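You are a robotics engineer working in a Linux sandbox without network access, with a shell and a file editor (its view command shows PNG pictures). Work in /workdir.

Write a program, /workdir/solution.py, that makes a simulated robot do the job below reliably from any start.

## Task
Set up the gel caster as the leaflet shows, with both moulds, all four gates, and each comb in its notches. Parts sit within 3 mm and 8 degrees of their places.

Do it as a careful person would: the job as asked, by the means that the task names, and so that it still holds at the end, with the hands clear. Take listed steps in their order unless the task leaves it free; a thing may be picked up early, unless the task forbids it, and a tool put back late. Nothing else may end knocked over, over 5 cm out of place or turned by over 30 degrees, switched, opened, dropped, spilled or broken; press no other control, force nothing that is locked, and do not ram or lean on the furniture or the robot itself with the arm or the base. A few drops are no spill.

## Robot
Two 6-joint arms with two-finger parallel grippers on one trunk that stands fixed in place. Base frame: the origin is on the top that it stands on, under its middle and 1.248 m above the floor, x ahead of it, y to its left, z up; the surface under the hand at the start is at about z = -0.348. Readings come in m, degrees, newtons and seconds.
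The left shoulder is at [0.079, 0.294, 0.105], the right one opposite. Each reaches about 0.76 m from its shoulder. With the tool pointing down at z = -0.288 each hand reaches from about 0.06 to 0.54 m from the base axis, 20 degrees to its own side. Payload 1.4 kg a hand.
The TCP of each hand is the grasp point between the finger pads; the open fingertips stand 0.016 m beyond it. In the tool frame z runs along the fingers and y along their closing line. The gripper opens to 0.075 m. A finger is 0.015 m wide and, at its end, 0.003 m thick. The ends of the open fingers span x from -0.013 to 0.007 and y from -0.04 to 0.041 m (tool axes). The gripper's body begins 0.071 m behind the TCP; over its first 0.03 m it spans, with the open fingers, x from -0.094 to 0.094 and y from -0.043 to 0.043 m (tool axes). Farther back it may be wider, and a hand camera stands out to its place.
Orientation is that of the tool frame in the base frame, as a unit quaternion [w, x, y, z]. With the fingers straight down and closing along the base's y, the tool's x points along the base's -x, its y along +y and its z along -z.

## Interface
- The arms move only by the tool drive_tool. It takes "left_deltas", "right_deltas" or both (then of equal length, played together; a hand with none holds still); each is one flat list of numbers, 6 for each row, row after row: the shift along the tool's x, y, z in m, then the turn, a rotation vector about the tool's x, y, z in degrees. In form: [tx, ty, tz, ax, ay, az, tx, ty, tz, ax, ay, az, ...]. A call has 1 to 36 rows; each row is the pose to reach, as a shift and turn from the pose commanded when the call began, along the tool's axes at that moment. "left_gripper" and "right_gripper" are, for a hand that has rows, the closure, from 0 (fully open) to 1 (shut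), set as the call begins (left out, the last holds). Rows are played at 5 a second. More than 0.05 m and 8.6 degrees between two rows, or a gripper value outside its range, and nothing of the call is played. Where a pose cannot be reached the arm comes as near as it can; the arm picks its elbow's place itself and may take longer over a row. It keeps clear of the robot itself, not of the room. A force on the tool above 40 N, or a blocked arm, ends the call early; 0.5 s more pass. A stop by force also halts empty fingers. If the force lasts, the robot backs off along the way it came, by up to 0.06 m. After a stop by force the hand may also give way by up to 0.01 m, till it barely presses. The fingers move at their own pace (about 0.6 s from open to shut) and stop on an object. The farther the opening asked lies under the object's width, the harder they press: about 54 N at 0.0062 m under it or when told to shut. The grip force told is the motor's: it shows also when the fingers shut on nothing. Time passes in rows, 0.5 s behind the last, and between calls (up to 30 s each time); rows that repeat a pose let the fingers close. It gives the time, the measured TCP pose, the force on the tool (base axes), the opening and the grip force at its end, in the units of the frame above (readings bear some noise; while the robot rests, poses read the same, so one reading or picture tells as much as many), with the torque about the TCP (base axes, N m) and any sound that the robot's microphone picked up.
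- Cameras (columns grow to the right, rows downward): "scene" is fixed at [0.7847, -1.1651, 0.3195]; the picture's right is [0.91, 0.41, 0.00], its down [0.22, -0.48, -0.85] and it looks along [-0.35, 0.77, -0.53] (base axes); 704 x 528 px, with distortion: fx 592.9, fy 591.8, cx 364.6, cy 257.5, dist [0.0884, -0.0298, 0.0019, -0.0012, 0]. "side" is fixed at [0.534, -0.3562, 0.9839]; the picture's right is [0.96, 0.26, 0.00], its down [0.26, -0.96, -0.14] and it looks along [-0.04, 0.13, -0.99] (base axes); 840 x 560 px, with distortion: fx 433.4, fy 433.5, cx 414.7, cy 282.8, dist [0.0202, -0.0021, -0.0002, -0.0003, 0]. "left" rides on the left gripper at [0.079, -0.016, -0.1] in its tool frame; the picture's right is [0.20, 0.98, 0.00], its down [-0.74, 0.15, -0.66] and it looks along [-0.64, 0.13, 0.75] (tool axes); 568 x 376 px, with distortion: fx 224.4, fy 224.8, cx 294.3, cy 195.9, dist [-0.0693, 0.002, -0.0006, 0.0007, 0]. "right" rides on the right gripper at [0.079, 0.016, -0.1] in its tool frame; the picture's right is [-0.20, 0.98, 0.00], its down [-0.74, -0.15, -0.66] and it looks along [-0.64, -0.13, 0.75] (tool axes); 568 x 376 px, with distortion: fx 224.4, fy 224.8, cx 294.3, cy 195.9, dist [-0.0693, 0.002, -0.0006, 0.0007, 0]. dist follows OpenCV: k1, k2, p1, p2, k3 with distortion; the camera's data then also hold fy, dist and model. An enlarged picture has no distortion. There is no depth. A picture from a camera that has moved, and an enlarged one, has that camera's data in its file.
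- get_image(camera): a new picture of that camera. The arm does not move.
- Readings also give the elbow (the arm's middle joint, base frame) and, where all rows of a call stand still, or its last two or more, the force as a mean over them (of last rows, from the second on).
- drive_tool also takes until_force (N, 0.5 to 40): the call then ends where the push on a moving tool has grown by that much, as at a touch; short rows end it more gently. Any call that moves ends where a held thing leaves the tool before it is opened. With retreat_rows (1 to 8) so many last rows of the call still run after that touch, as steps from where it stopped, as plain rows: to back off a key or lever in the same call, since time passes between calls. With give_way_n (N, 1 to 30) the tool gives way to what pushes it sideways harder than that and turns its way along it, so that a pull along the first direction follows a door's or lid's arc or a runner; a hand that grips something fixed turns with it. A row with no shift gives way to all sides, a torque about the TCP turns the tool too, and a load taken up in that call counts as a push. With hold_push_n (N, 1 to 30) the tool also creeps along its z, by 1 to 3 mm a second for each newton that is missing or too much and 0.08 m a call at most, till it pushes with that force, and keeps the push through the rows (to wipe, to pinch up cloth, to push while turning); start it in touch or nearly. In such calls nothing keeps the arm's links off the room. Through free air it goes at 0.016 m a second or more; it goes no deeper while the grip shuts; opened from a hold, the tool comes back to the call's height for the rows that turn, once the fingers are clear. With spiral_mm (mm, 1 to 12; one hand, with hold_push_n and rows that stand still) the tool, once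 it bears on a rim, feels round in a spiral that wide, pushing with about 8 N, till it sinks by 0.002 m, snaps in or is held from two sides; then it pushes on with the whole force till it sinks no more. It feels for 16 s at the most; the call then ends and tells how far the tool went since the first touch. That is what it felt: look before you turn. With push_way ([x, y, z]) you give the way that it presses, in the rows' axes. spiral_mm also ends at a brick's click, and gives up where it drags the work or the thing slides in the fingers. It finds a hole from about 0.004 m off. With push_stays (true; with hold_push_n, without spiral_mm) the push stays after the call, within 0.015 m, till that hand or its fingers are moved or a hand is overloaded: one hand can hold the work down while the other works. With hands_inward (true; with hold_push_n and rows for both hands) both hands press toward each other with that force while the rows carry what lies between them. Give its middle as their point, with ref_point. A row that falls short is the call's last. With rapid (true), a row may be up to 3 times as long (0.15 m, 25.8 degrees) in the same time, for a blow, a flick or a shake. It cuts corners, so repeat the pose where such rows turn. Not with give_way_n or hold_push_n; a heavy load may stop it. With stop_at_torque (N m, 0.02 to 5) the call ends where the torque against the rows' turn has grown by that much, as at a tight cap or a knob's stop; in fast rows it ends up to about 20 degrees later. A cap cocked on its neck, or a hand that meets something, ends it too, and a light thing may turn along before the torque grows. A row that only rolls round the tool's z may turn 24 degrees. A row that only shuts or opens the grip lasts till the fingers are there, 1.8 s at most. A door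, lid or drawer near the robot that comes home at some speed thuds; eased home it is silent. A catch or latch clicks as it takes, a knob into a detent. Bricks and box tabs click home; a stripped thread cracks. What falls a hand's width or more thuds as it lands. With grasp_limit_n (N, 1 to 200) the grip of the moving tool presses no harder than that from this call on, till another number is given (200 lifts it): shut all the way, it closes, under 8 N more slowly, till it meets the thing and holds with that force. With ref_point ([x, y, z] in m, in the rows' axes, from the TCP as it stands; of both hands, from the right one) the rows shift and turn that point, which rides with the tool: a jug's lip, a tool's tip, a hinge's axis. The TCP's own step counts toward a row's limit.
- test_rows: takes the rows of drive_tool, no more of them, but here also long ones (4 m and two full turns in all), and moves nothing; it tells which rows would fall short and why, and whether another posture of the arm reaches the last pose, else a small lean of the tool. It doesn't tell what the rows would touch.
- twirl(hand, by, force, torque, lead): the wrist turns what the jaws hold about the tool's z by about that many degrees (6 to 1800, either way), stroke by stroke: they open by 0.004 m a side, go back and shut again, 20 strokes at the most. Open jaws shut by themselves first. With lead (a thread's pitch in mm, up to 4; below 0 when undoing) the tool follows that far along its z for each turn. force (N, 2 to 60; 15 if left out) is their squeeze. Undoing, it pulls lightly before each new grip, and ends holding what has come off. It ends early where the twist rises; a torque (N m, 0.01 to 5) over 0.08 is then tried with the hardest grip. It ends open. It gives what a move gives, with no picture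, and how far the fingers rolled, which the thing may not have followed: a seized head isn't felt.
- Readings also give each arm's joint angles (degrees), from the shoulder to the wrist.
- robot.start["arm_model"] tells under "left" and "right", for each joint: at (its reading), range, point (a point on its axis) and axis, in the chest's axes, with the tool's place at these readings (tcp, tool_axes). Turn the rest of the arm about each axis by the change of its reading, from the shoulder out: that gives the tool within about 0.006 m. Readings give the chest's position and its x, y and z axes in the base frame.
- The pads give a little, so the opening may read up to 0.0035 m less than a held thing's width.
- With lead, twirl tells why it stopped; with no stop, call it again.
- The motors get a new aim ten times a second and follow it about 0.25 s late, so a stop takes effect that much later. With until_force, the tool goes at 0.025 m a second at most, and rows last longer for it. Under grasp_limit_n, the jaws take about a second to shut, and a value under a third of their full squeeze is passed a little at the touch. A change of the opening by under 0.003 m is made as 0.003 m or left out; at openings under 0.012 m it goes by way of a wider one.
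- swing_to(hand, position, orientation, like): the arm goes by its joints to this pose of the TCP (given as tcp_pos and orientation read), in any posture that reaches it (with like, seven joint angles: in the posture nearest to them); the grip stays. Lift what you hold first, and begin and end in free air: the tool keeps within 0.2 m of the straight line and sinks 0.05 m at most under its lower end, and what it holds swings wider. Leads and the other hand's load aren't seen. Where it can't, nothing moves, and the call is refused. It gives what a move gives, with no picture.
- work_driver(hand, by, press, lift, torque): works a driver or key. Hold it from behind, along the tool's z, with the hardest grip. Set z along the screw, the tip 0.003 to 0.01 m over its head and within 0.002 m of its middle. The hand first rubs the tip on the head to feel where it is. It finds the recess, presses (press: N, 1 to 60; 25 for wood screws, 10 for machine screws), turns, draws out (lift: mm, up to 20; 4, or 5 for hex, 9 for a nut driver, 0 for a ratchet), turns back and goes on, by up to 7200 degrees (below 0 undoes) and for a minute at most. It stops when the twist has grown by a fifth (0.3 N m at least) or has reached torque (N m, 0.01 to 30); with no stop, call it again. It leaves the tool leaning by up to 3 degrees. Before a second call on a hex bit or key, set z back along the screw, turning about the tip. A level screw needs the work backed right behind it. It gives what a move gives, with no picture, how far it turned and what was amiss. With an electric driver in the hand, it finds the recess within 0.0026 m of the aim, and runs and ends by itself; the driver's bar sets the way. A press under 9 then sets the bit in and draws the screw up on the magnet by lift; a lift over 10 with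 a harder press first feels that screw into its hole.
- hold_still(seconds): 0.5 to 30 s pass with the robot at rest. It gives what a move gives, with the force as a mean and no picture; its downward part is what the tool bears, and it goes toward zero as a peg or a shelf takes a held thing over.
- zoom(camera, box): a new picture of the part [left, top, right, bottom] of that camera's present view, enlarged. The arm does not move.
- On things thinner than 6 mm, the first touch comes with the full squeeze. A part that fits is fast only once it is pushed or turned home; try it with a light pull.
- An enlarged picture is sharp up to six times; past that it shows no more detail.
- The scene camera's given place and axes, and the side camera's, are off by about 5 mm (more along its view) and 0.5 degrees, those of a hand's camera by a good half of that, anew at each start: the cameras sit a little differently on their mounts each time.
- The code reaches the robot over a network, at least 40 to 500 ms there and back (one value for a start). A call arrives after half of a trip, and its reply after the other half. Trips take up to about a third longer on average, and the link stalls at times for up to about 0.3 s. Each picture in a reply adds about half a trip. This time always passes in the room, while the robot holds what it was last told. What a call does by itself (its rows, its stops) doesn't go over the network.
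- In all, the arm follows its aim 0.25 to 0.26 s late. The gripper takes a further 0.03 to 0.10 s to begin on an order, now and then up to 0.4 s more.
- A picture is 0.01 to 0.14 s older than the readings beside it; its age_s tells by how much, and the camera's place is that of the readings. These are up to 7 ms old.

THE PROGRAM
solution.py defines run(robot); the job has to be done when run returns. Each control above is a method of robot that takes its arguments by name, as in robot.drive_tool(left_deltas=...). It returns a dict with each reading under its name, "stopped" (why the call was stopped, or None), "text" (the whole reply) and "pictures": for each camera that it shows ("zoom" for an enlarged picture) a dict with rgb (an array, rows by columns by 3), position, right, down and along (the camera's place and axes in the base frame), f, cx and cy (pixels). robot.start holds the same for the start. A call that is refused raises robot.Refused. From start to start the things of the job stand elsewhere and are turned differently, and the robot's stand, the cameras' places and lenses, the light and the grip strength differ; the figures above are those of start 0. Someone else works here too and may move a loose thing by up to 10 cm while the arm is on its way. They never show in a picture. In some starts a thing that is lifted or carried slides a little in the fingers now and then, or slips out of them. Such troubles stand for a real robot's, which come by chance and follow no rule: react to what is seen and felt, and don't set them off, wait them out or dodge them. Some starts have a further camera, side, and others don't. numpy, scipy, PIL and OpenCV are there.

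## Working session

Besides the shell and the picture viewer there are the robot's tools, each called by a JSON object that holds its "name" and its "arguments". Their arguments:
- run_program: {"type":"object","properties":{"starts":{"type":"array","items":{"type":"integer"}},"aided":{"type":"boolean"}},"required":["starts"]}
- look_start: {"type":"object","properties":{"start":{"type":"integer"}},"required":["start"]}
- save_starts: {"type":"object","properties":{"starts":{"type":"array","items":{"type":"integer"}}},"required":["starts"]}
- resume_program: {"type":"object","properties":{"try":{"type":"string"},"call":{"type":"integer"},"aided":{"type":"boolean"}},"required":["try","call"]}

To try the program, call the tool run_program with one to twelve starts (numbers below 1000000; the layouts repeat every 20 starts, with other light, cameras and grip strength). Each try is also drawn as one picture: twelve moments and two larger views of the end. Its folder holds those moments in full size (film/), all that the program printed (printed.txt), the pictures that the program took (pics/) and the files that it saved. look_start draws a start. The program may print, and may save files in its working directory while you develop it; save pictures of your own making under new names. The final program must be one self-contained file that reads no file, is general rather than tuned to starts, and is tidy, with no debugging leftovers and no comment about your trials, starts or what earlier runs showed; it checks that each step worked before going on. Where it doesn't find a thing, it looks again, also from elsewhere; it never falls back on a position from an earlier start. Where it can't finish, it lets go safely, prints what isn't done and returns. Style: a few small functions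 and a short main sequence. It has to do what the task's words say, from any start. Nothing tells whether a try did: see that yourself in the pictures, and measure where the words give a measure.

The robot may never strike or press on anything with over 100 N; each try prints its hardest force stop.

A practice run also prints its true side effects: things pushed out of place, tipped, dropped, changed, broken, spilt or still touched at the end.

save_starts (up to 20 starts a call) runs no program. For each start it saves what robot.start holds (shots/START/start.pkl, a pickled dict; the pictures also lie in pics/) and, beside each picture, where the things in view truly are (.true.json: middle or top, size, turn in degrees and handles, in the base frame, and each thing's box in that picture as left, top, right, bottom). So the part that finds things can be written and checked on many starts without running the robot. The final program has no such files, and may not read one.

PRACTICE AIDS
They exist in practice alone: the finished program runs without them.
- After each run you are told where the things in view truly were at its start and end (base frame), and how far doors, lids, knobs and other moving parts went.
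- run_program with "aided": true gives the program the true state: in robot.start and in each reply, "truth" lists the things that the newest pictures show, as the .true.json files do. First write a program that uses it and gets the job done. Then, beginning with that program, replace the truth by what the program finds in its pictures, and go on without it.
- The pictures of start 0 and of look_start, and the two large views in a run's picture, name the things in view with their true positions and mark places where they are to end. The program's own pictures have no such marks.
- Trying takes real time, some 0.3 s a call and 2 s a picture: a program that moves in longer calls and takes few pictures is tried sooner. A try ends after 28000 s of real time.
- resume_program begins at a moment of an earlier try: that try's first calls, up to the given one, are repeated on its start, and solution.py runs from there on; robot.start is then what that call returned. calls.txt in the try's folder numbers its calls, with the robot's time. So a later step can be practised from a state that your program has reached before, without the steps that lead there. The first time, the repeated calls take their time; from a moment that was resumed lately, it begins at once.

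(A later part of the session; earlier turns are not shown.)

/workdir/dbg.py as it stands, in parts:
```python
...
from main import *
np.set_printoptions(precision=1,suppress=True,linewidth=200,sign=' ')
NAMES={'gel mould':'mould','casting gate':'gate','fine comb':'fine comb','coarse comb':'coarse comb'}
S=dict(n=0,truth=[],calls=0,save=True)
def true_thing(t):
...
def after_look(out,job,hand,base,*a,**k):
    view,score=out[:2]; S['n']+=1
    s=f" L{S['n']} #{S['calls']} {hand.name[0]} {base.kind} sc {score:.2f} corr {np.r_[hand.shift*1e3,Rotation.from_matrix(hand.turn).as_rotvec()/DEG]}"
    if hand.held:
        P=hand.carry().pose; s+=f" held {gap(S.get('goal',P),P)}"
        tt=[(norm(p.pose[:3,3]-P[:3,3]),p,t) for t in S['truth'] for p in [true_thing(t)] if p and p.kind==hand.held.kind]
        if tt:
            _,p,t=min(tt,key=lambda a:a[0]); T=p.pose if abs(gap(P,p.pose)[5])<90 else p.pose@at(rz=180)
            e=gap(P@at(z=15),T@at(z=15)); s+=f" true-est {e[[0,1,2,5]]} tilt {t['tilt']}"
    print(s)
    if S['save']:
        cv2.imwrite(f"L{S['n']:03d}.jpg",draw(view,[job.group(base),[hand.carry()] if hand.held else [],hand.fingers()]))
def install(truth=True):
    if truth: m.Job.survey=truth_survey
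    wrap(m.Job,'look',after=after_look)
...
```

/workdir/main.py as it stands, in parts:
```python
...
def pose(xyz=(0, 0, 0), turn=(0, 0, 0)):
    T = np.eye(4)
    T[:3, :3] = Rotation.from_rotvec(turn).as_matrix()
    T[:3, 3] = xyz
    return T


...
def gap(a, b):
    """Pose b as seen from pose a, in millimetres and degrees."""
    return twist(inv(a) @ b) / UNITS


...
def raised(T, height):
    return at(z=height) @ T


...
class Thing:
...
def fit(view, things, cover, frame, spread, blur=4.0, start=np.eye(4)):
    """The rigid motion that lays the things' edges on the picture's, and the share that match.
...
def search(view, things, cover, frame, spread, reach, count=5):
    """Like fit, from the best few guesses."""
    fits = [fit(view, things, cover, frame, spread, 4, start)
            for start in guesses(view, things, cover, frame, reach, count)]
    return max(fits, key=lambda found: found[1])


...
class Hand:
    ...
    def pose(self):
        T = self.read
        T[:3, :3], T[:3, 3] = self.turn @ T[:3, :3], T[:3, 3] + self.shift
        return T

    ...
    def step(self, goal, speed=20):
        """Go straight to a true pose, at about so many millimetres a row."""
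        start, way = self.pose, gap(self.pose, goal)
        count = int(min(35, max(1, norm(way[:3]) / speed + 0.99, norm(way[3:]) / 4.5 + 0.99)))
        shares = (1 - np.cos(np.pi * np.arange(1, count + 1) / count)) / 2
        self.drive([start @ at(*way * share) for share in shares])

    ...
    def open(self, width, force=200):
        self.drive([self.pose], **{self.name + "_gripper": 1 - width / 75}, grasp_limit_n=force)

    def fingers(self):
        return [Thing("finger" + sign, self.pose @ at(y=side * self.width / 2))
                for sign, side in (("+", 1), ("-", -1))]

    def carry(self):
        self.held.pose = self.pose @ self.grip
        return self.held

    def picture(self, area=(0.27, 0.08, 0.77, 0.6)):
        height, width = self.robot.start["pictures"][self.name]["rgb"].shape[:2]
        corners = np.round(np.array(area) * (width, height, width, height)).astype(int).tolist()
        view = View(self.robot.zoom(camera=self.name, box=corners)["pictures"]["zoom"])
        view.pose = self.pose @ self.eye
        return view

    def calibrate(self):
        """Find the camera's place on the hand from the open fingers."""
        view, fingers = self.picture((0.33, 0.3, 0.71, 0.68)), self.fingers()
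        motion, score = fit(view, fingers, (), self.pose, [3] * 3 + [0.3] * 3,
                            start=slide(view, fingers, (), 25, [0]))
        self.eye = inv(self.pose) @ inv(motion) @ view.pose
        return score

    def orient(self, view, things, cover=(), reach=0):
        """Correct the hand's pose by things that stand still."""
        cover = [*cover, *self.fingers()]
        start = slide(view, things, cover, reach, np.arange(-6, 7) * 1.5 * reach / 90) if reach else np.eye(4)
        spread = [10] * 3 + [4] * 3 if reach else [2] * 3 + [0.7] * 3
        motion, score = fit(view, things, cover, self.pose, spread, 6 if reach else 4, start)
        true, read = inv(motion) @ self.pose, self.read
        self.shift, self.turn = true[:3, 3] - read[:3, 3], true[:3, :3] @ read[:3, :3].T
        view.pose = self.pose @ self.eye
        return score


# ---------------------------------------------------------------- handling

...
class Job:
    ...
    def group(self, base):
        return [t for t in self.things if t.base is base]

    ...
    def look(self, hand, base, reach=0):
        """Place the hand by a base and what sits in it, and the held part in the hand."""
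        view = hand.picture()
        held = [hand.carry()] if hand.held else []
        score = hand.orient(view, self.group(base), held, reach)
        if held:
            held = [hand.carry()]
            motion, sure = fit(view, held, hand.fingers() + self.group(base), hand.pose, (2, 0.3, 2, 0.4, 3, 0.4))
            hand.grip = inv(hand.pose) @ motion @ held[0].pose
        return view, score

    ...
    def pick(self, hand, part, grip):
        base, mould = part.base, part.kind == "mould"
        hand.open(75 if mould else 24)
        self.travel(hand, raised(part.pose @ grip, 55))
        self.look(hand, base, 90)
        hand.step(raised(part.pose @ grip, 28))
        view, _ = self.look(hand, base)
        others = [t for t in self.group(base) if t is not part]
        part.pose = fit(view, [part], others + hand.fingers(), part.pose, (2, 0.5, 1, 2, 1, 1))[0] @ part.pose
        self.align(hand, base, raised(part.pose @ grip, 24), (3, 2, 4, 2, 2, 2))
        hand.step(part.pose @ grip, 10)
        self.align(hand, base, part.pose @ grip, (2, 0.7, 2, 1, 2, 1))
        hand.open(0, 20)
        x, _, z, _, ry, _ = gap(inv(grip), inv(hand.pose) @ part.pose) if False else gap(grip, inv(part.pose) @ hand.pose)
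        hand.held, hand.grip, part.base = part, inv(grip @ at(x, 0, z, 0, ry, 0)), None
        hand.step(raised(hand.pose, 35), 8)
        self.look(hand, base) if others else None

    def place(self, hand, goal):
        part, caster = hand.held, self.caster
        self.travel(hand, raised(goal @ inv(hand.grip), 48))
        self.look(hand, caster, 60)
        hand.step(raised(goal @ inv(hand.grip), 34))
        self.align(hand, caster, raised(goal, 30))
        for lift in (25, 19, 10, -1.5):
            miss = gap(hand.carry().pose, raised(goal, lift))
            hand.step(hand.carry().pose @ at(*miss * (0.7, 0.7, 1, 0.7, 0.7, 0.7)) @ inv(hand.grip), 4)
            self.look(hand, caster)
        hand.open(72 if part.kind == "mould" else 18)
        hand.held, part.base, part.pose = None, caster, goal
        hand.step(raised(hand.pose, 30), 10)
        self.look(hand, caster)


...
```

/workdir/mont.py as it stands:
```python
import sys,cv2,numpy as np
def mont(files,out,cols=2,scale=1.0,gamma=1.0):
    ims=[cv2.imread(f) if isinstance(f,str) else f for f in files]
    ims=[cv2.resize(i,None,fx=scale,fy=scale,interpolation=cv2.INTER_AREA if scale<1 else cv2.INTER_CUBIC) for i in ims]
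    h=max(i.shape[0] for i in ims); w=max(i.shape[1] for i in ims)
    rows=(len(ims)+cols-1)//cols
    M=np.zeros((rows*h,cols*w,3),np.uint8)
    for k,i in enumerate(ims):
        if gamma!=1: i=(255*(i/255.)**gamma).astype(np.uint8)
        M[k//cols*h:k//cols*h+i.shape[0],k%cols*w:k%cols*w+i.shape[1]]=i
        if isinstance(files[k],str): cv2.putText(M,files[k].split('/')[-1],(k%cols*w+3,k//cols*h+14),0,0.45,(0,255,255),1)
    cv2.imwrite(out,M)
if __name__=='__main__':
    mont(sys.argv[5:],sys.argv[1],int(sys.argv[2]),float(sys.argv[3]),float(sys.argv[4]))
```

View /workdir/v/a.png

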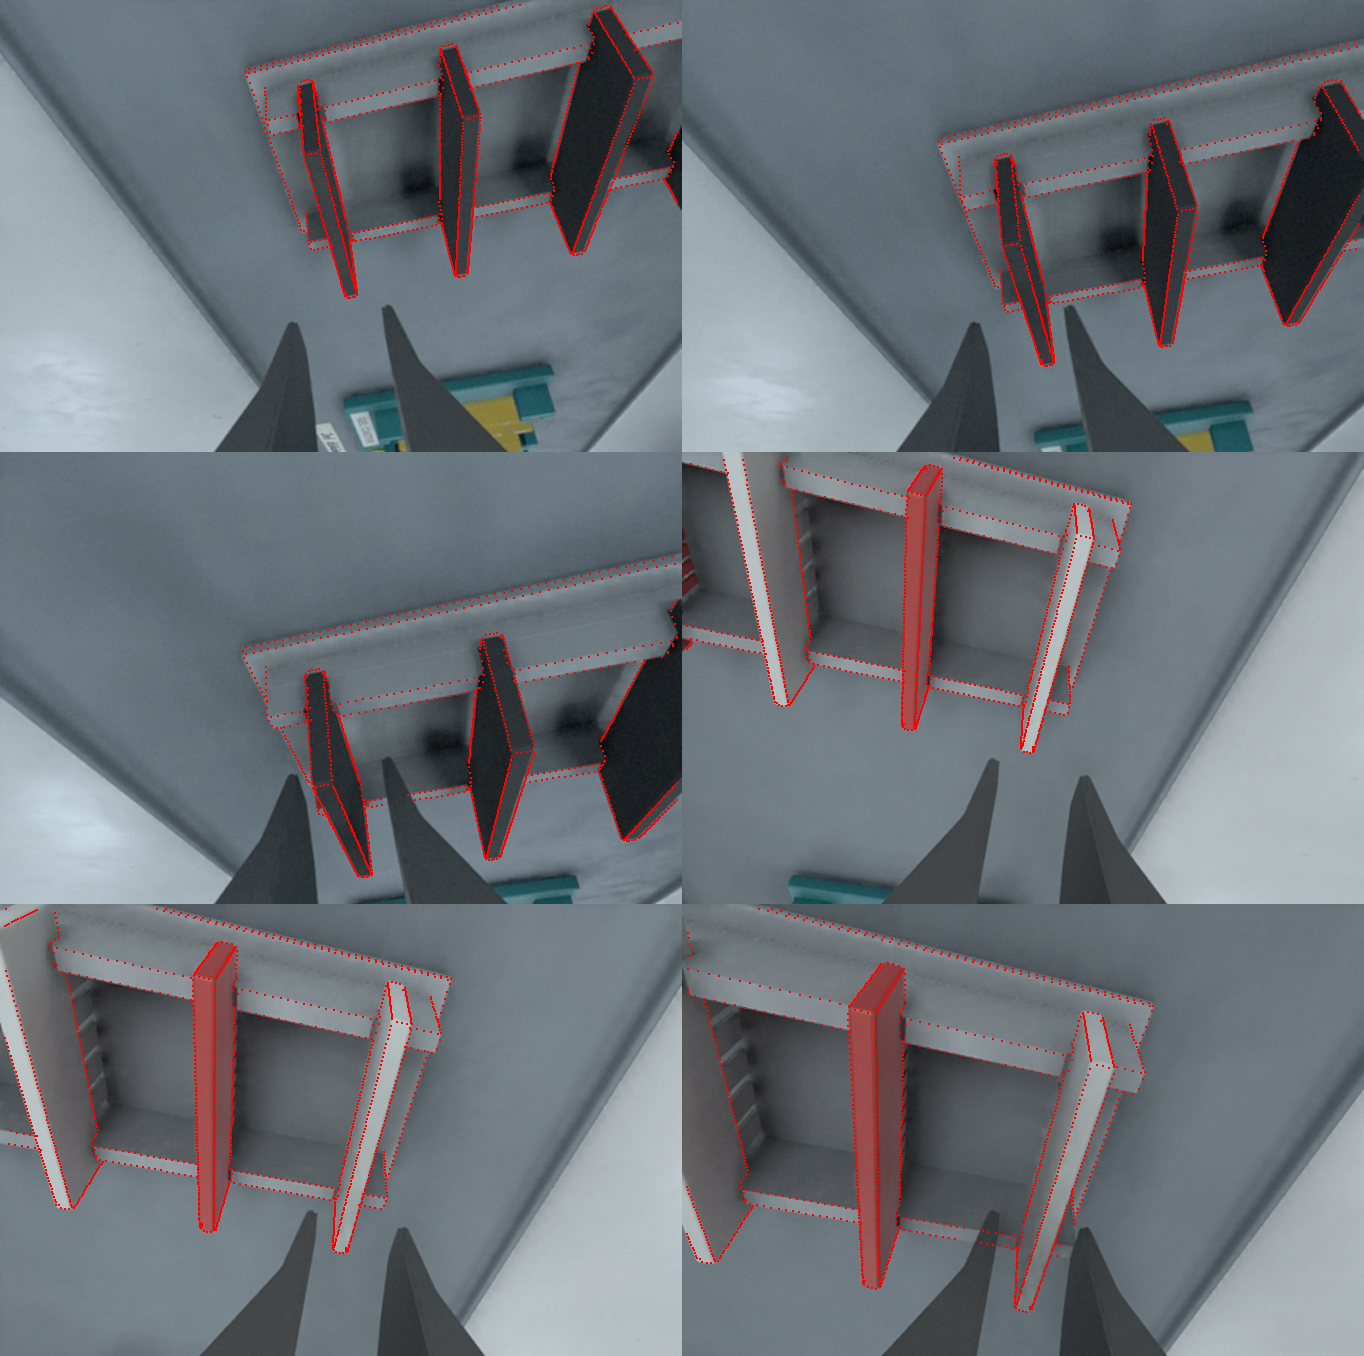

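```bash
cd /workdir && python3 - <<'E'
s=open('main.py').read()
a=s.index('    def calibrate(self)'); b=s.index('# ---------------------------------------------------------------- handling')
s=s[:a]+'''    def calibrate(self):
        """Find the camera's place on the hand from the open fingers."""
        view = self.picture((0.33, 0.3, 0.71, 0.68))
        motion, score = search(view, self.fingers(), (), self.pose, [3] * 3 + [0.3] * 3, (6, 6, 0, 0, 0, 0))
        self.eye = inv(self.pose) @ inv(motion) @ view.pose
        return score

    def orient(self, view, things, cover=(), reach=0):
        """Correct the hand's pose by things that stand still."""
        cover, frame = [*cover, *self.fingers()], pose(self.pose[:3, 3])
        if reach:
            motion, score = search(view, things, cover, frame, [15] * 3 + [4] * 3, (reach, reach, 6, 0, 0, reach / 7))
        else:
            motion, score = fit(view, things, cover, frame, [2] * 3 + [0.7] * 3)
        true, read = inv(motion) @ self.pose, self.read
        self.shift, self.turn = true[:3, 3] - read[:3, 3], true[:3, :3] @ read[:3, :3].T
        view.pose = self.pose @ self.eye
        return score


'''+s[b:]
s=s.replace('''            held = [hand.carry()]
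            motion, sure = fit(view, held, hand.fingers() + self.group(base), hand.pose, (2, 0.3, 2, 0.4, 3, 0.4))
            hand.grip = inv(hand.pose) @ motion @ held[0].pose
''','''            taken = Thing(hand.held.kind, hand.pose @ hand.taken)
            motion, self.sure = fit(view, [taken], hand.fingers() + self.group(base), hand.pose,
                                    (1, 0.3, 1, 0.4, 2, 0.4), 4, hand.carry().pose @ inv(taken.pose))
            hand.grip = inv(hand.pose) @ motion @ taken.pose
''')
s=s.replace("gap(inv(grip), inv(hand.pose) @ part.pose) if False else ","")
s=s.replace('''        hand.step(raised(hand.pose, 35), 8)
''','''        hand.taken = hand.grip
        hand.step(raised(hand.pose, 35), 8)
''')
s=s.replace("self.look(hand, base, 90)","self.look(hand, base, 40)").replace("self.look(hand, caster, 60)","self.look(hand, caster, 30)")
open('main.py','w').write(s)
s=open('dbg.py').read()
s=s.replace("S=dict(n=0,","S=dict(drives=[],looks=[],n=0,")
s=s.replace("                extra=[","                S['drives'].append((h,d,{k:v for k,v in out.items() if k.startswith(h)},out['stopped']))\n                extra=[")
s=s.replace('''s+=f" held {gap(S.get('goal',P),P)}"''','''s+=f" held {job.sure:.2f} {gap(S.get('goal',P),P)} slid {gap(hand.taken,hand.grip)}"''')
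s=s.replace('''    if S['save']:
''','''    if S['save']:
        pickle.dump(dict(jpg=cv2.imencode('.png',view.rgb)[1],f=view.f,centre=view.centre,cam=view.pose,hand=hand.name,pose=hand.pose,read=hand.read,eye=hand.eye,width=hand.width,held=hand.held and hand.held.kind,grip=hand.grip,taken=getattr(hand,'taken',None),group=[(t.kind,t.pose) for t in job.group(base)],all=[(t.kind,t.pose) for t in job.things],truth=S['truth']),open(f"L{S['n']:03d}.pkl",'wb'))
        pickle.dump(S['drives'],open('drives.pkl','wb'))
''')
s=s.replace("precision=1,suppress=True,linewidth=200,sign=' '","formatter={'float':lambda v:'%.1f'%v},linewidth=200")
open('dbg.py','w').write(s)
E
python3 -c "import dbg"
```

```text
(no output)
```

{"name": "run_program", "arguments": {"starts": [2,4], "aided": true}}

```text
start 2: the program ran to its end; ended at 511 s after 434 calls; force stops 0; side effects: none; picture: runs/012_start2/film.png
truly, at the start (base frame, m): gel mould middle [0.353, -0.105, -0.329], turned 90.0 degrees; casting gate middle [0.409, -0.23, -0.316], turned 90.0 degrees; coarse comb middle [0.409, 0.41, -0.315], turned 90.0 degrees; casting gate middle [0.365, -0.23, -0.316], turned 90.0 degrees; fine comb middle [0.365, 0.41, -0.315], turned 90.0 degrees; gel mould middle [0.353, 0.285, -0.329], turned 90.0 degrees; casting gate middle [0.321, -0.23, -0.316], turned 90.0 degrees; fine comb middle [0.277, 0.41, -0.315], turned 90.0 degrees; casting gate middle [0.277, -0.23, -0.316], turned 90.0 degrees; coarse comb middle [0.321, 0.41, -0.315], turned 90.0 degrees; foil cap middle [0.035, -0.175, -0.182], turned -85.0 degrees
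truly, at the end (base frame, m): gel mould middle [0.353, 0.033, -0.315], turned 90.0 degrees; casting gate middle [0.406, 0.146, -0.31], turned 90.0 degrees; coarse comb middle [0.32, 0.034, -0.302], turned 90.0 degrees; casting gate middle [0.299, 0.146, -0.3], turned 90.0 degrees; fine comb middle [0.352, 0.034, -0.302], turned 90.0 degrees; gel mould middle [0.353, 0.146, -0.315], turned 90.0 degrees; casting gate middle [0.406, 0.033, -0.31], turned 90.0 degrees; fine comb middle [0.321, 0.147, -0.302], turned 90.0 degrees; casting gate middle [0.3, 0.035, -0.31], turned 90.0 degrees; coarse comb middle [0.353, 0.146, -0.302], turned 90.0 degrees; foil cap middle [0.035, -0.175, -0.182], turned -85.0 degrees; remote control middle [-0.02, -0.465, 0.01], turned -98.0 degrees; comb holder middle [0.337, 0.41, -0.328], turned 90.0 degrees; gate holder middle [0.346, -0.23, -0.334], turned 91.0 degrees
truly, parts that move: film box flap turns from 0 (shut) to 120 (open) degrees: 16 at the start, 16 to 16 on the way, 16 at the end
0.5 0.1 0.5 0.6 -0.2] true-est [-0.3 -0.1 -0.2 -0.1] tilt 1
   #413 l rows 2 d [-4.5 8.1 14.8 -0.9 -0.6 0.2] F [-1.0 0.4 1.8] w 4.4 g 23  
 L169 #414 l caster sc 0.70 corr [1.5 1.8 0.6 -0.9 -0.4 0.2] held 0.80 [1.4 2.1 33.8 -0.1 -0.4 0.1] slid [0.3 0.5 0.2 0.4 0.6 -0.1] true-est [-0.2 -0.1 -0.3 -0.1] tilt 1
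   #415 l rows 2 d [-0.7 1.5 2.7 0.0 -0.3 0.1] F [-1.1 0.6 0.4] w 4.4 g 24  
 L170 #416 l caster sc 0.70 corr [1.2 1.3 0.7 -0.7 -0.3 0.1] held 0.80 [-1.0 -1.2 31.2 -0.3 -0.3 0.2] slid [0.3 0.5 0.2 0.4 0.6 -0.1] true-est [0.1 0.2 0.3 -0.2] tilt 1
   #417 l rows 2 d [0.8 -0.8 0.8 0.2 -0.2 0.1] F [-1.2 0.3 1.8] w 4.4 g 24  
 L171 #418 l caster sc 0.69 corr [1.2 1.3 0.7 -0.7 -0.3 0.1] held 0.79 [-1.0 -1.2 31.2 -0.3 -0.3 0.2] slid [0.3 0.5 0.1 0.4 0.6 -0.1] true-est [0.1 0.2 0.3 -0.2] tilt 1
   #419 l rows 2 d [0.8 -0.8 0.8 0.2 -0.2 0.1] F [-0.3 0.4 1.3] w 4.4 g 24  
 L172 #420 l caster sc 0.69 corr [1.2 1.1 1.0 -0.6 -0.5 -0.0] held 0.80 [0.2 0.2 29.8 -0.2 -0.4 0.2] slid [0.3 0.5 0.1 0.4 0.6 -0.2] true-est [-0.1 -0.2 -0.3 -0.2] tilt 1
   #421 l rows 3 d [0.3 0.2 4.8 0.1 -0.3 0.1] F [-1.2 1.1 1.9] w 4.4 g 24  
 L173 #422 l caster sc 0.69 corr [0.9 0.9 0.7 -0.6 -0.5 -0.0] held 0.81 [1.3 1.4 24.8 -0.1 -0.4 0.2] slid [0.2 0.5 0.1 0.4 0.7 -0.2] true-est [-0.2 -0.4 -0.3 -0.2] tilt 1
   #423 l rows 3 d [-0.5 1.0 5.9 0.1 -0.3 0.2] F [-1.3 0.2 1.0] w 4.4 g 23  
 L174 #424 l caster sc 0.69 corr [1.0 0.9 0.8 -0.7 -0.5 0.0] held 0.81 [0.6 0.8 18.9 -0.2 -0.0 0.3] slid [0.2 0.4 0.1 0.3 0.7 -0.2] true-est [-0.6 0.1 0.6 -0.3] tilt 0
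   #425 l rows 4 d [0.1 0.6 8.9 0.1 -0.0 0.2] F [-1.1 0.1 0.9] w 4.4 g 23  
 L175 #426 l caster sc 0.69 corr [1.1 1.1 0.9 -0.7 -0.5 0.0] held 0.81 [0.2 -0.1 10.0 -0.2 0.1 0.3] slid [0.1 0.4 0.0 0.2 0.7 -0.2] true-est [-0.2 0.0 0.5 -0.3] tilt 0
   #427 l rows 4 d [0.5 0.0 11.5 0.2 0.1 0.2] F [0.2 -0.4 2.6] w 4.4 g 23  
 L176 #428 l caster sc 0.68 corr [1.2 1.6 1.0 -0.9 -0.6 0.1] held 0.82 [-0.3 0.0 -0.1 -0.1 0.1 0.3] slid [0.1 0.3 -0.0 0.2 0.8 -0.1] true-est [0.3 -0.0 0.6 -0.3] tilt 0
   #429 l rows 2 d [0.0 0.0 0.0 -0.0 -0.0 -0.0] F [-1.1 -0.4 1.6] w 18.4 g 0  
   #430 l rows 4 d [-1.8 -0.1 -29.9 0.0 0.0 0.0] F [0.5 -1.5 -2.0] w 18.4 g 0  
 L177 #431 l caster sc 0.70 corr [0.2 1.6 0.0 -0.6 -0.5 -0.0]
   #432 l rows 3 d [-1.7 -0.0 -28.3 -0.0 -0.0 -0.0] F [0.9 -0.4 -1.9] w 18.4 g 0  
   #433 l rows 21 d [243.0 -23.3 -343.6 -2.8 3.5 -89.7] F [-2.3 -0.6 -0.1] w 18.4 g 0  
   #434 l rows 2 d [4.9 -0.3 -0.0 -0.4 0.2 -1.4] F [1.9 0.2 0.7] w 18.4 g 0

start 4: the program ran to its end; ended at 552 s after 469 calls; force stops 0; side effects: none; picture: runs/012_start4/film.png
truly, at the start (base frame, m): gel mould middle [0.297, 0.105, 0.019], turned -90.0 degrees; casting gate middle [0.241, 0.23, 0.032], turned -90.0 degrees; coarse comb middle [0.241, -0.41, 0.033], turned -90.0 degrees; casting gate middle [0.285, 0.23, 0.032], turned -90.0 degrees; fine comb middle [0.285, -0.41, 0.033], turned -90.0 degrees; gel mould middle [0.297, -0.285, 0.019], turned -90.0 degrees; casting gate middle [0.329, 0.23, 0.032], turned -90.0 degrees; fine comb middle [0.373, -0.41, 0.033], turned -90.0 degrees; casting gate middle [0.373, 0.23, 0.032], turned -90.0 degrees; coarse comb middle [0.329, -0.41, 0.033], turned -90.0 degrees; gate holder middle [0.307, 0.23, 0.014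], turned -90.0 degrees; comb holder middle [0.307, -0.41, 0.02], turned -90.0 degrees; gel caster middle [0.288, -0.09, 0.023], turned -90.0 degrees; gel kit tray middle [0.307, -0.09, 0.006], turned -90.0 degrees; leaflet middle [0.26, 0.607, 0.133], turned -68.0 degrees; foil cap middle [0.615, 0.175, 0.166], turned 95.0 degrees
truly, at the end (base frame, m): gel mould middle [0.297, 0.105, 0.019], turned -90.0 degrees; casting gate middle [0.351, -0.145, 0.038], turned -90.0 degrees; coarse comb middle [0.279, -0.148, 0.023], turned -105.0 degrees; casting gate middle [0.35, -0.033, 0.038], turned -90.0 degrees; fine comb middle [0.298, -0.035, 0.046], turned -90.0 degrees; gel mould middle [0.297, -0.034, 0.033], turned -90.0 degrees; casting gate middle [0.244, -0.146, 0.038], turned -90.0 degrees; fine comb middle [0.307, -0.147, 0.021], turned -83.0 degrees; casting gate middle [0.243, -0.031, 0.048], turned -90.0 degrees; coarse comb middle [0.33, -0.035, 0.046], turned -90.0 degrees; comb holder middle [0.312, -0.41, 0.02], turned -91.0 degrees; gate holder middle [0.313, 0.23, 0.014], turned -90.0 degrees; foil cap middle [0.615, 0.175, 0.166], turned 95.0 degrees; conical flask middle [0.615, 0.175, 0.088], turned 95.0 degrees; gel caster middle [0.288, -0.09, 0.023], turned -90.0 degrees; gel kit tray middle [0.307, -0.09, 0.006], turned -90.0 degrees
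truly, parts that move: film box flap turns from 0 (shut) to 120 (open) degrees: 16 at the start, 16 to 16 on the way, 16 at the end; rear unit fourth drawer slides from 0 (shut) to 300 (open) mm: 0 at the start, 0 to 0 on the way, 0 at the end
1 [-0.0 -0.2 31.4 0.3 0.6 -0.2] slid [0.2 -0.2 0.2 -0.1 0.8 0.0] true-est [0.9 5.3 -0.4 -0.8] tilt 0
PLACE right [329.0 -146.0 40.0]
   #448 r rows 3 d [-3.1 1.9 -34.5 0.0 -0.0 0.0] F [0.2 0.5 -1.0] w 4.6 g 19  
   #449 r rows 12 d [-262.2 47.5 25.0 -0.4 0.6 -0.2] F [-1.9 -0.9 -1.0] w 4.6 g 19  
   #450 r rows 2 d [0.2 -0.7 9.7 -0.0 0.1 0.2] F [0.2 1.0 0.8] w 4.6 g 19  
 L187 #451 r caster sc 0.59 corr [-3.3 7.3 1.8 2.3 -3.8 -0.6] held 0.79 [-9.3 3.4 49.4 0.2 2.1 -1.1] slid [1.1 -0.3 0.5 -0.2 0.2 0.0] true-est [-1.2 1.7 -1.9 0.1] tilt 2
   #452 r rows 2 d [9.6 2.3 14.8 -0.3 2.1 -1.1] F [-0.1 0.1 1.2] w 4.6 g 19  
 L188 #453 r caster sc 0.60 corr [-3.8 8.5 1.9 2.7 -4.1 -0.6] held 0.79 [-2.8 -2.1 34.0 -0.6 0.8 -0.8] slid [1.1 -0.2 0.7 -0.2 0.2 0.0] true-est [-1.4 1.9 -1.5 -0.2] tilt 2
   #454 r rows 2 d [1.8 -1.5 2.6 0.4 0.6 -0.6] F [0.6 -0.6 0.8] w 4.6 g 18  
 L189 #455 r caster sc 0.60 corr [-3.3 7.5 1.9 2.7 -4.2 -0.8] held 0.79 [-0.5 -0.3 31.3 0.1 0.0 -0.6] slid [1.1 -0.2 0.8 -0.2 0.2 -0.0] true-est [-0.5 1.3 -1.8 0.6] tilt 1
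   #456 r rows 3 d [0.6 -0.7 6.2 -0.1 0.0 -0.4] F [0.2 -0.4 1.1] w 4.6 g 19  
 L190 #457 r caster sc 0.59 corr [-3.5 7.3 2.4 2.7 -4.1 -0.8] held 0.79 [-0.3 0.0 26.4 0.2 -0.1 -0.1] slid [1.1 -0.3 0.7 -0.2 0.2 0.0] true-est [-0.7 1.0 -1.9 0.1] tilt 1
   #458 r rows 3 d [0.5 -0.5 7.3 -0.1 -0.1 -0.1] F [-0.1 0.0 0.7] w 4.6 g 19  
 L191 #459 r caster sc 0.56 corr [-3.8 8.1 2.5 2.7 -4.4 -0.6] held 0.78 [-0.9 1.2 19.1 0.3 -0.0 0.1] slid [1.0 -0.2 0.7 -0.2 0.3 -0.0] true-est [-1.1 1.9 -2.6 -0.1] tilt 1
   #460 r rows 4 d [0.9 0.1 9.1 -0.2 -0.0 0.1] F [0.2 -0.8 0.3] w 4.6 g 19  
 L192 #461 r caster sc 0.55 corr [-4.0 8.0 2.9 2.8 -4.7 -0.8] held 0.78 [-0.0 0.2 9.9 0.7 -0.4 -0.1] slid [1.1 -0.2 0.7 -0.1 -0.2 -0.0] true-est [-0.9 2.0 -2.4 0.1] tilt 1
   #462 r rows 4 d [0.6 -0.9 11.3 -0.5 -0.3 -0.1] F [-0.5 -0.9 1.5] w 4.6 g 19  
 L193 #463 r caster sc 0.53 corr [-3.7 7.9 3.3 2.6 -5.1 -0.9] held 0.80 [0.9 1.2 0.2 0.8 -0.8 0.0] slid [1.1 -0.2 0.6 -0.2 -0.5 0.0] true-est [-0.7 2.0 -2.7 1.0] tilt 1
   #464 r rows 2 d [-0.0 0.0 0.0 -0.0 0.0 0.0] F [-0.9 -1.0 0.3] w 17.5 g 0  
   #465 r rows 4 d [-1.2 2.2 -29.9 0.0 0.0 0.0] F [-0.3 0.1 -0.5] w 17.5 g 0  
 L194 #466 r caster sc 0.54 corr [-2.5 8.4 0.8 2.3 -3.2 -0.4]
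   #467 r rows 3 d [-1.2 2.3 -30.2 0.0 -0.0 0.0] F [-1.0 -0.3 -0.7] w 17.5 g 0  
   #468 r rows 22 d [262.1 42.4 -43.8 4.4 2.9 90.4] F [-2.5 0.3 -1.0] w 17.5 g 0  
   #469 r rows 2 d [1.4 -0.3 2.4 0.5 0.3 0.7] F [0.6 0.2 0.1] w 17.5 g 0
```

```bash
cd /workdir; sed -n 1,22p runs/012_start4/printed.txt | cut -c1-200; echo ....; grep -n "PICK\|PLACE" runs/012_start2/printed.txt | tr '\n' ';'; echo;  awk '/PLACE right .299.5 146/{c=1} /PICK/{c=0} c' runs/012_start2/printed.txt | tail -22 | cut -c1-200
```

```text
survey 10
   #3 l rows 4 d [11.7 -66.5 -24.3 -0.5 0.5 0.5] F [-0.3 -0.6 -1.4] w 74.9 g 0  
   #4 l rows 2 d [0.8 1.5 -0.0 -0.6 0.5 -0.6] F [-1.5 0.3 -1.5] w 74.9 g 0  
PICK right mould [297.0 -285.0 4.0] lean -5
   #5 r rows 2 d [-0.0 0.0 -0.0 0.0 -0.0 0.0] F [0.3 -0.2 0.4] w 74.9 g 0  
   #6 r rows 3 d [11.5 11.2 11.0 0.4 -4.7 -0.5] F [2.1 0.7 0.7] w 74.9 g 0  
   #7 r rows 3 d [1.0 0.8 32.1 0.5 -0.6 0.6] F [0.2 -0.6 2.2] w 74.9 g 0  
 L1 #8 r mould sc 0.79 corr [0.7 1.0 2.6 0.3 -4.2 -0.6]
   #9 r rows 3 d [3.5 -2.8 30.6 0.0 4.3 -0.6] F [0.4 0.2 1.3] w 74.9 g 0  
 L2 #10 r mould sc 0.79 corr [0.5 1.5 1.0 0.1 -4.1 -0.3]
 L3 #11 r mould sc 0.79 corr [0.7 1.5 0.9 0.1 -4.1 -0.3]
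   #12 r rows 4 d [1.7 -0.1 26.5 -0.3 0.3 -0.7] F [0.0 0.6 0.8] w 74.9 g 0  
 L4 #13 r mould sc 0.79 corr [0.8 1.7 1.3 0.4 -4.1 -0.4]
   #14 r rows 2 d [-0.2 0.8 0.3 -0.1 -0.0 -0.1] F [0.8 0.0 1.1] w 74.9 g 0  
 L5 #15 r mould sc 0.79 corr [0.9 1.1 1.2 0.3 -4.1 -0.5]
   #16 r rows 2 d [0.2 0.8 -0.4 -0.1 -0.0 -0.1] F [2.0 0.7 0.0] w 74.9 g 0  
 L6 #17 r mould sc 0.79 corr [0.6 0.8 1.2 0.3 -4.0 -0.5]
   #18 r rows 2 d [0.0 0.8 -0.4 -0.1 -0.0 -0.1] F [1.9 -0.6 0.2] w 74.9 g 0  
 L7 #19 r mould sc 0.79 corr [0.6 0.4 0.9 0.3 -4.0 -0.6]
   #20 r rows 2 d [-0.5 0.9 -0.5 -0.1 -0.1 -0.0] F [0.6 -0.1 -1.6] w 74.9 g 0  
 L8 #21 r mould sc 0.80 corr [0.5 0.3 0.8 0.3 -4.0 -0.6]
   #22 r rows 2 d [-0.5 0.8 -0.5 -0.1 -0.1 -0.0] F [0.1 -0.7 -1.8] w 74.9 g 0  
....
4:PICK right mould [353.0 -105.0 -344.0] lean -5;20:PLACE right [353.0 34.0 -330.0];56:PICK left mould [353.0 285.0 -344.0] lean -5;68:PLACE left [353.0 146.0 -330.0];96:PICK right gate [409.0 -230.0 -333.0] lean -30;111:PLACE right [406.5 146.0 -327.0];131:PICK right gate [365.0 -230.0 -333.0] lean -15;151:PLACE right [299.5 146.0 -327.0];185:PICK right gate [321.0 -230.0 -333.0] lean -5;203:PLACE right [406.5 34.0 -327.0];223:PICK right gate [277.0 -230.0 -333.0] lean -5;249:PLACE right [299.5 34.0 -327.0];277:PICK left fine comb [365.0 410.0 -320.5] lean -5;298:PLACE left [353.0 34.0 -308.0];320:PICK left fine comb [277.0 410.0 -320.5] lean -5;338:PLACE left [321.0 146.0 -308.0];360:PICK left coarse comb [409.0 410.0 -320.5] lean -5;380:PLACE left [321.0 34.0 -308.0];404:PICK left coarse comb [321.0 410.0 -320.5] lean -5;427:PLACE left [353.0 146.0 -308.0];
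   #156 r rows 2 d [-1.7 -0.1 -1.2 -0.2 0.5 -0.0] F [-1.1 -1.5 0.0] w 4.4 g 23  
 L61 #157 r caster sc 0.78 corr [2.6 5.0 -1.9 1.5 -2.3 2.6] held 0.74 [6.0 -3.4 33.4 -0.8 -1.7 0.0] slid [1.4 -0.3 0.1 -0.5 -2.3 0.4] true-est [-2.5 0.6 0.7 -0.0] tilt 0
   #158 r rows 2 d [4.1 1.8 1.5 -0.6 1.2 0.2] F [-1.8 -3.7 2.1] w 4.4 g 23  
 L62 #159 r caster sc 0.78 corr [2.9 5.8 -0.9 1.6 -2.2 2.6] held 0.74 [3.8 -2.2 34.7 -0.2 1.3 -0.1] slid [0.6 -0.2 0.3 -0.3 -0.3 0.3] true-est [-2.1 0.6 0.3 0.1] tilt 1
   #160 r rows 2 d [3.8 1.2 2.6 -0.1 -0.9 -0.1] F [1.9 2.9 -2.7] w 4.4 g 24  
 L63 #161 r caster sc 0.76 corr [1.0 5.8 -3.0 1.6 -2.4 2.7] held 0.75 [-7.4 4.5 24.9 0.2 0.1 -0.1] slid [1.2 -0.2 0.3 -0.3 -2.2 0.3] true-est [-1.6 0.1 1.1 0.1] tilt 2
   #162 r rows 2 d [-6.0 -2.6 -2.6 0.1 -0.1 -0.1] F [-2.0 -2.6 2.7] w 4.4 g 23  
 L64 #163 r caster sc 0.78 corr [1.2 6.7 -0.8 1.6 -2.4 2.8] held 0.75 [5.6 -2.9 35.5 -0.5 0.8 -0.2] slid [0.5 -0.3 0.3 -0.4 -0.1 0.2] true-est [-1.8 0.2 0.5 0.2] tilt 0
   #164 r rows 2 d [5.0 1.4 2.9 -0.4 -0.5 -0.0] F [1.8 4.0 -1.9] w 4.4 g 23  
 L65 #165 r caster sc 0.76 corr [0.3 6.2 -2.5 1.6 -2.4 3.0] held 0.72 [-4.4 5.0 25.0 0.7 -0.2 -0.0] slid [0.9 -0.2 0.3 -0.3 -1.8 0.3] true-est [-1.6 0.7 0.0 0.0] tilt 2
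   #166 r rows 2 d [-4.0 -2.8 -2.9 0.5 0.1 -0.1] F [-0.2 -1.4 -0.6] w 4.4 g 23  
   #167 r rows 3 d [3.4 -0.5 3.9 0.1 1.0 0.1] F [-1.1 -4.8 1.5] w 4.4 g 23  
 L66 #168 r caster sc 0.77 corr [1.2 6.8 -1.4 1.8 -2.3 2.7] held 0.74 [4.4 -1.3 30.0 0.1 0.8 -0.1] slid [0.5 -0.2 0.2 -0.3 -0.2 0.3] true-est [-1.6 0.8 1.0 0.1] tilt 1
   #169 r rows 4 d [5.8 0.3 10.0 0.0 -0.5 -0.1] F [-0.5 0.2 1.2] w 4.4 g 23  
 L67 #170 r caster sc 0.76 corr [0.6 6.8 -0.9 1.7 -2.5 2.9] held 0.76 [-3.9 1.4 19.6 0.3 0.7 -0.6] slid [-0.1 -0.3 -0.0 -0.3 -0.8 -0.0] true-est [-0.3 0.2 0.4 0.6] tilt 1
   #171 r rows 4 d [-0.4 -1.2 9.9 0.1 -0.5 -0.4] F [-2.1 -1.5 7.2] w 4.4 g 21  
 L68 #172 r caster sc 0.76 corr [0.6 7.1 0.1 1.6 -2.3 2.9] held 0.68 [-1.5 0.6 15.0 0.4 5.0 -0.1] slid [-1.2 -0.3 0.9 -0.3 3.8 0.2] true-est [-2.0 0.0 0.9 -0.9] tilt 9
   #173 r rows 6 d [4.7 -1.1 15.7 0.2 -3.5 -0.2] F [-1.2 0.2 20.8] w 4.4 g 20  
 L69 #174 r caster sc 0.74 corr [0.7 8.0 2.6 1.8 -2.3 2.9] held 0.48 [1.5 0.7 6.6 1.1 0.3 -0.0] slid [-2.2 0.1 0.8 0.3 3.0 0.3] true-est [-1.6 0.2 3.4 0.0] tilt 19
   #175 r rows 2 d [0.0 0.0 0.0 -0.0 0.0 -0.0] F [-1.7 -3.0 1.1] w 18.4 g 0  
   #176 r rows 4 d [-8.4 1.4 -28.8 0.0 0.0 -0.0] F [1.9 2.4 -2.4] w 18.4 g 0  
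 L70 #177 r caster sc 0.50 corr [1.5 9.1 0.7 -0.0 -1.3 2.7]
```

```bash
cd /workdir && awk '/PLACE left .243.5 -34/{c=1} /PICK/{c=0} c' runs/012_start4/printed.txt | tail -18 | cut -c1-200; cd runs/012_start4;  python3 ../../mont.py ../../v/a.png 2 0.7 1 L001.jpg L002.jpg
```

```text
 L124 #298 l caster sc 0.73 corr [-0.9 3.7 -4.9 -0.8 2.2 1.1] held 0.72 [1.0 -0.2 29.7 -0.2 -0.4 -0.1] slid [2.1 -0.0 0.1 0.4 -2.4 -0.2] true-est [0.1 -0.4 0.3 0.1] tilt 2
   #299 l rows 2 d [0.5 0.0 -0.3 -0.2 0.3 -0.1] F [-0.5 2.9 -1.4] w 4.6 g 19  
 L125 #300 l caster sc 0.74 corr [-0.9 4.4 -4.8 -0.8 2.1 1.0] held 0.71 [-0.9 0.6 29.9 -0.0 0.3 -0.0] slid [1.9 -0.0 -0.1 0.3 -2.1 -0.2] true-est [-0.2 -0.1 0.1 0.0] tilt 2
   #301 l rows 2 d [-0.5 -0.4 0.0 -0.0 -0.2 -0.0] F [-1.3 3.1 -0.3] w 4.6 g 21  
   #302 l rows 3 d [0.0 -0.6 4.9 -0.0 -0.2 -0.0] F [0.5 -0.3 1.4] w 4.6 g 19  
 L126 #303 l caster sc 0.73 corr [-1.2 4.1 -4.7 -0.8 2.0 1.1] held 0.71 [-2.9 -0.6 25.6 -0.1 2.2 0.3] slid [0.7 0.0 -0.6 0.3 -0.5 0.1] true-est [0.4 0.0 0.4 -0.3] tilt 3
   #304 l rows 3 d [-0.4 0.2 6.7 -0.1 -1.6 0.2] F [1.7 -1.9 5.3] w 4.6 g 20  
 L127 #305 l caster sc 0.74 corr [-0.8 4.4 -4.8 -0.6 2.0 1.1] held 0.70 [-5.8 -2.2 19.4 -0.0 1.7 0.2] slid [0.7 -0.1 -0.2 0.2 -0.8 -0.0] true-est [0.4 -0.3 0.6 -0.2] tilt 3
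   #306 l rows 4 d [-2.2 1.3 9.7 -0.0 -1.2 0.1] F [-0.9 -0.2 6.3] w 4.6 g 20  
 L128 #307 l caster sc 0.72 corr [-1.7 3.8 -3.8 -0.8 2.0 0.9] held 0.59 [-3.3 -1.3 14.7 0.2 4.2 -0.1] slid [-0.6 0.1 0.7 0.3 2.8 -0.3] true-est [-0.8 -0.2 0.3 0.1] tilt 11
   #308 l rows 6 d [1.7 0.5 16.2 0.2 -2.9 -0.1] F [-1.5 1.8 23.3] w 4.6 g 20  
 L129 #309 l caster sc 0.71 corr [-1.6 3.5 -2.1 -0.8 1.9 0.8] held 0.40 [-1.1 0.5 6.2 1.0 -0.1 0.4] slid [-1.2 0.5 0.2 0.7 1.9 -0.2] true-est [-1.9 -0.7 3.8 -0.4] tilt 20
   #310 l rows 2 d [0.0 0.0 0.0 -0.0 0.0 0.0] F [0.0 1.2 -0.1] w 18.5 g 0  
   #311 l rows 4 d [-5.9 1.3 -29.4 -0.0 -0.0 0.0] F [-0.3 0.4 -1.4] w 18.5 g 0  
 L130 #312 l caster sc 0.68 corr [-2.5 3.8 -5.2 -0.5 2.0 0.7]
   #313 l rows 4 d [-9.6 1.7 -45.6 0.0 0.0 0.0] F [0.2 0.5 -1.7] w 18.5 g 0  
   #314 l rows 22 d [254.2 50.4 -87.6 -9.6 9.8 -89.2] F [-1.6 0.9 -1.7] w 18.5 g 0  
   #315 l rows 2 d [1.7 0.8 -0.1 -0.6 -0.0 -1.2] F [-0.5 0.6 -1.2] w 18.5 g 0  
```

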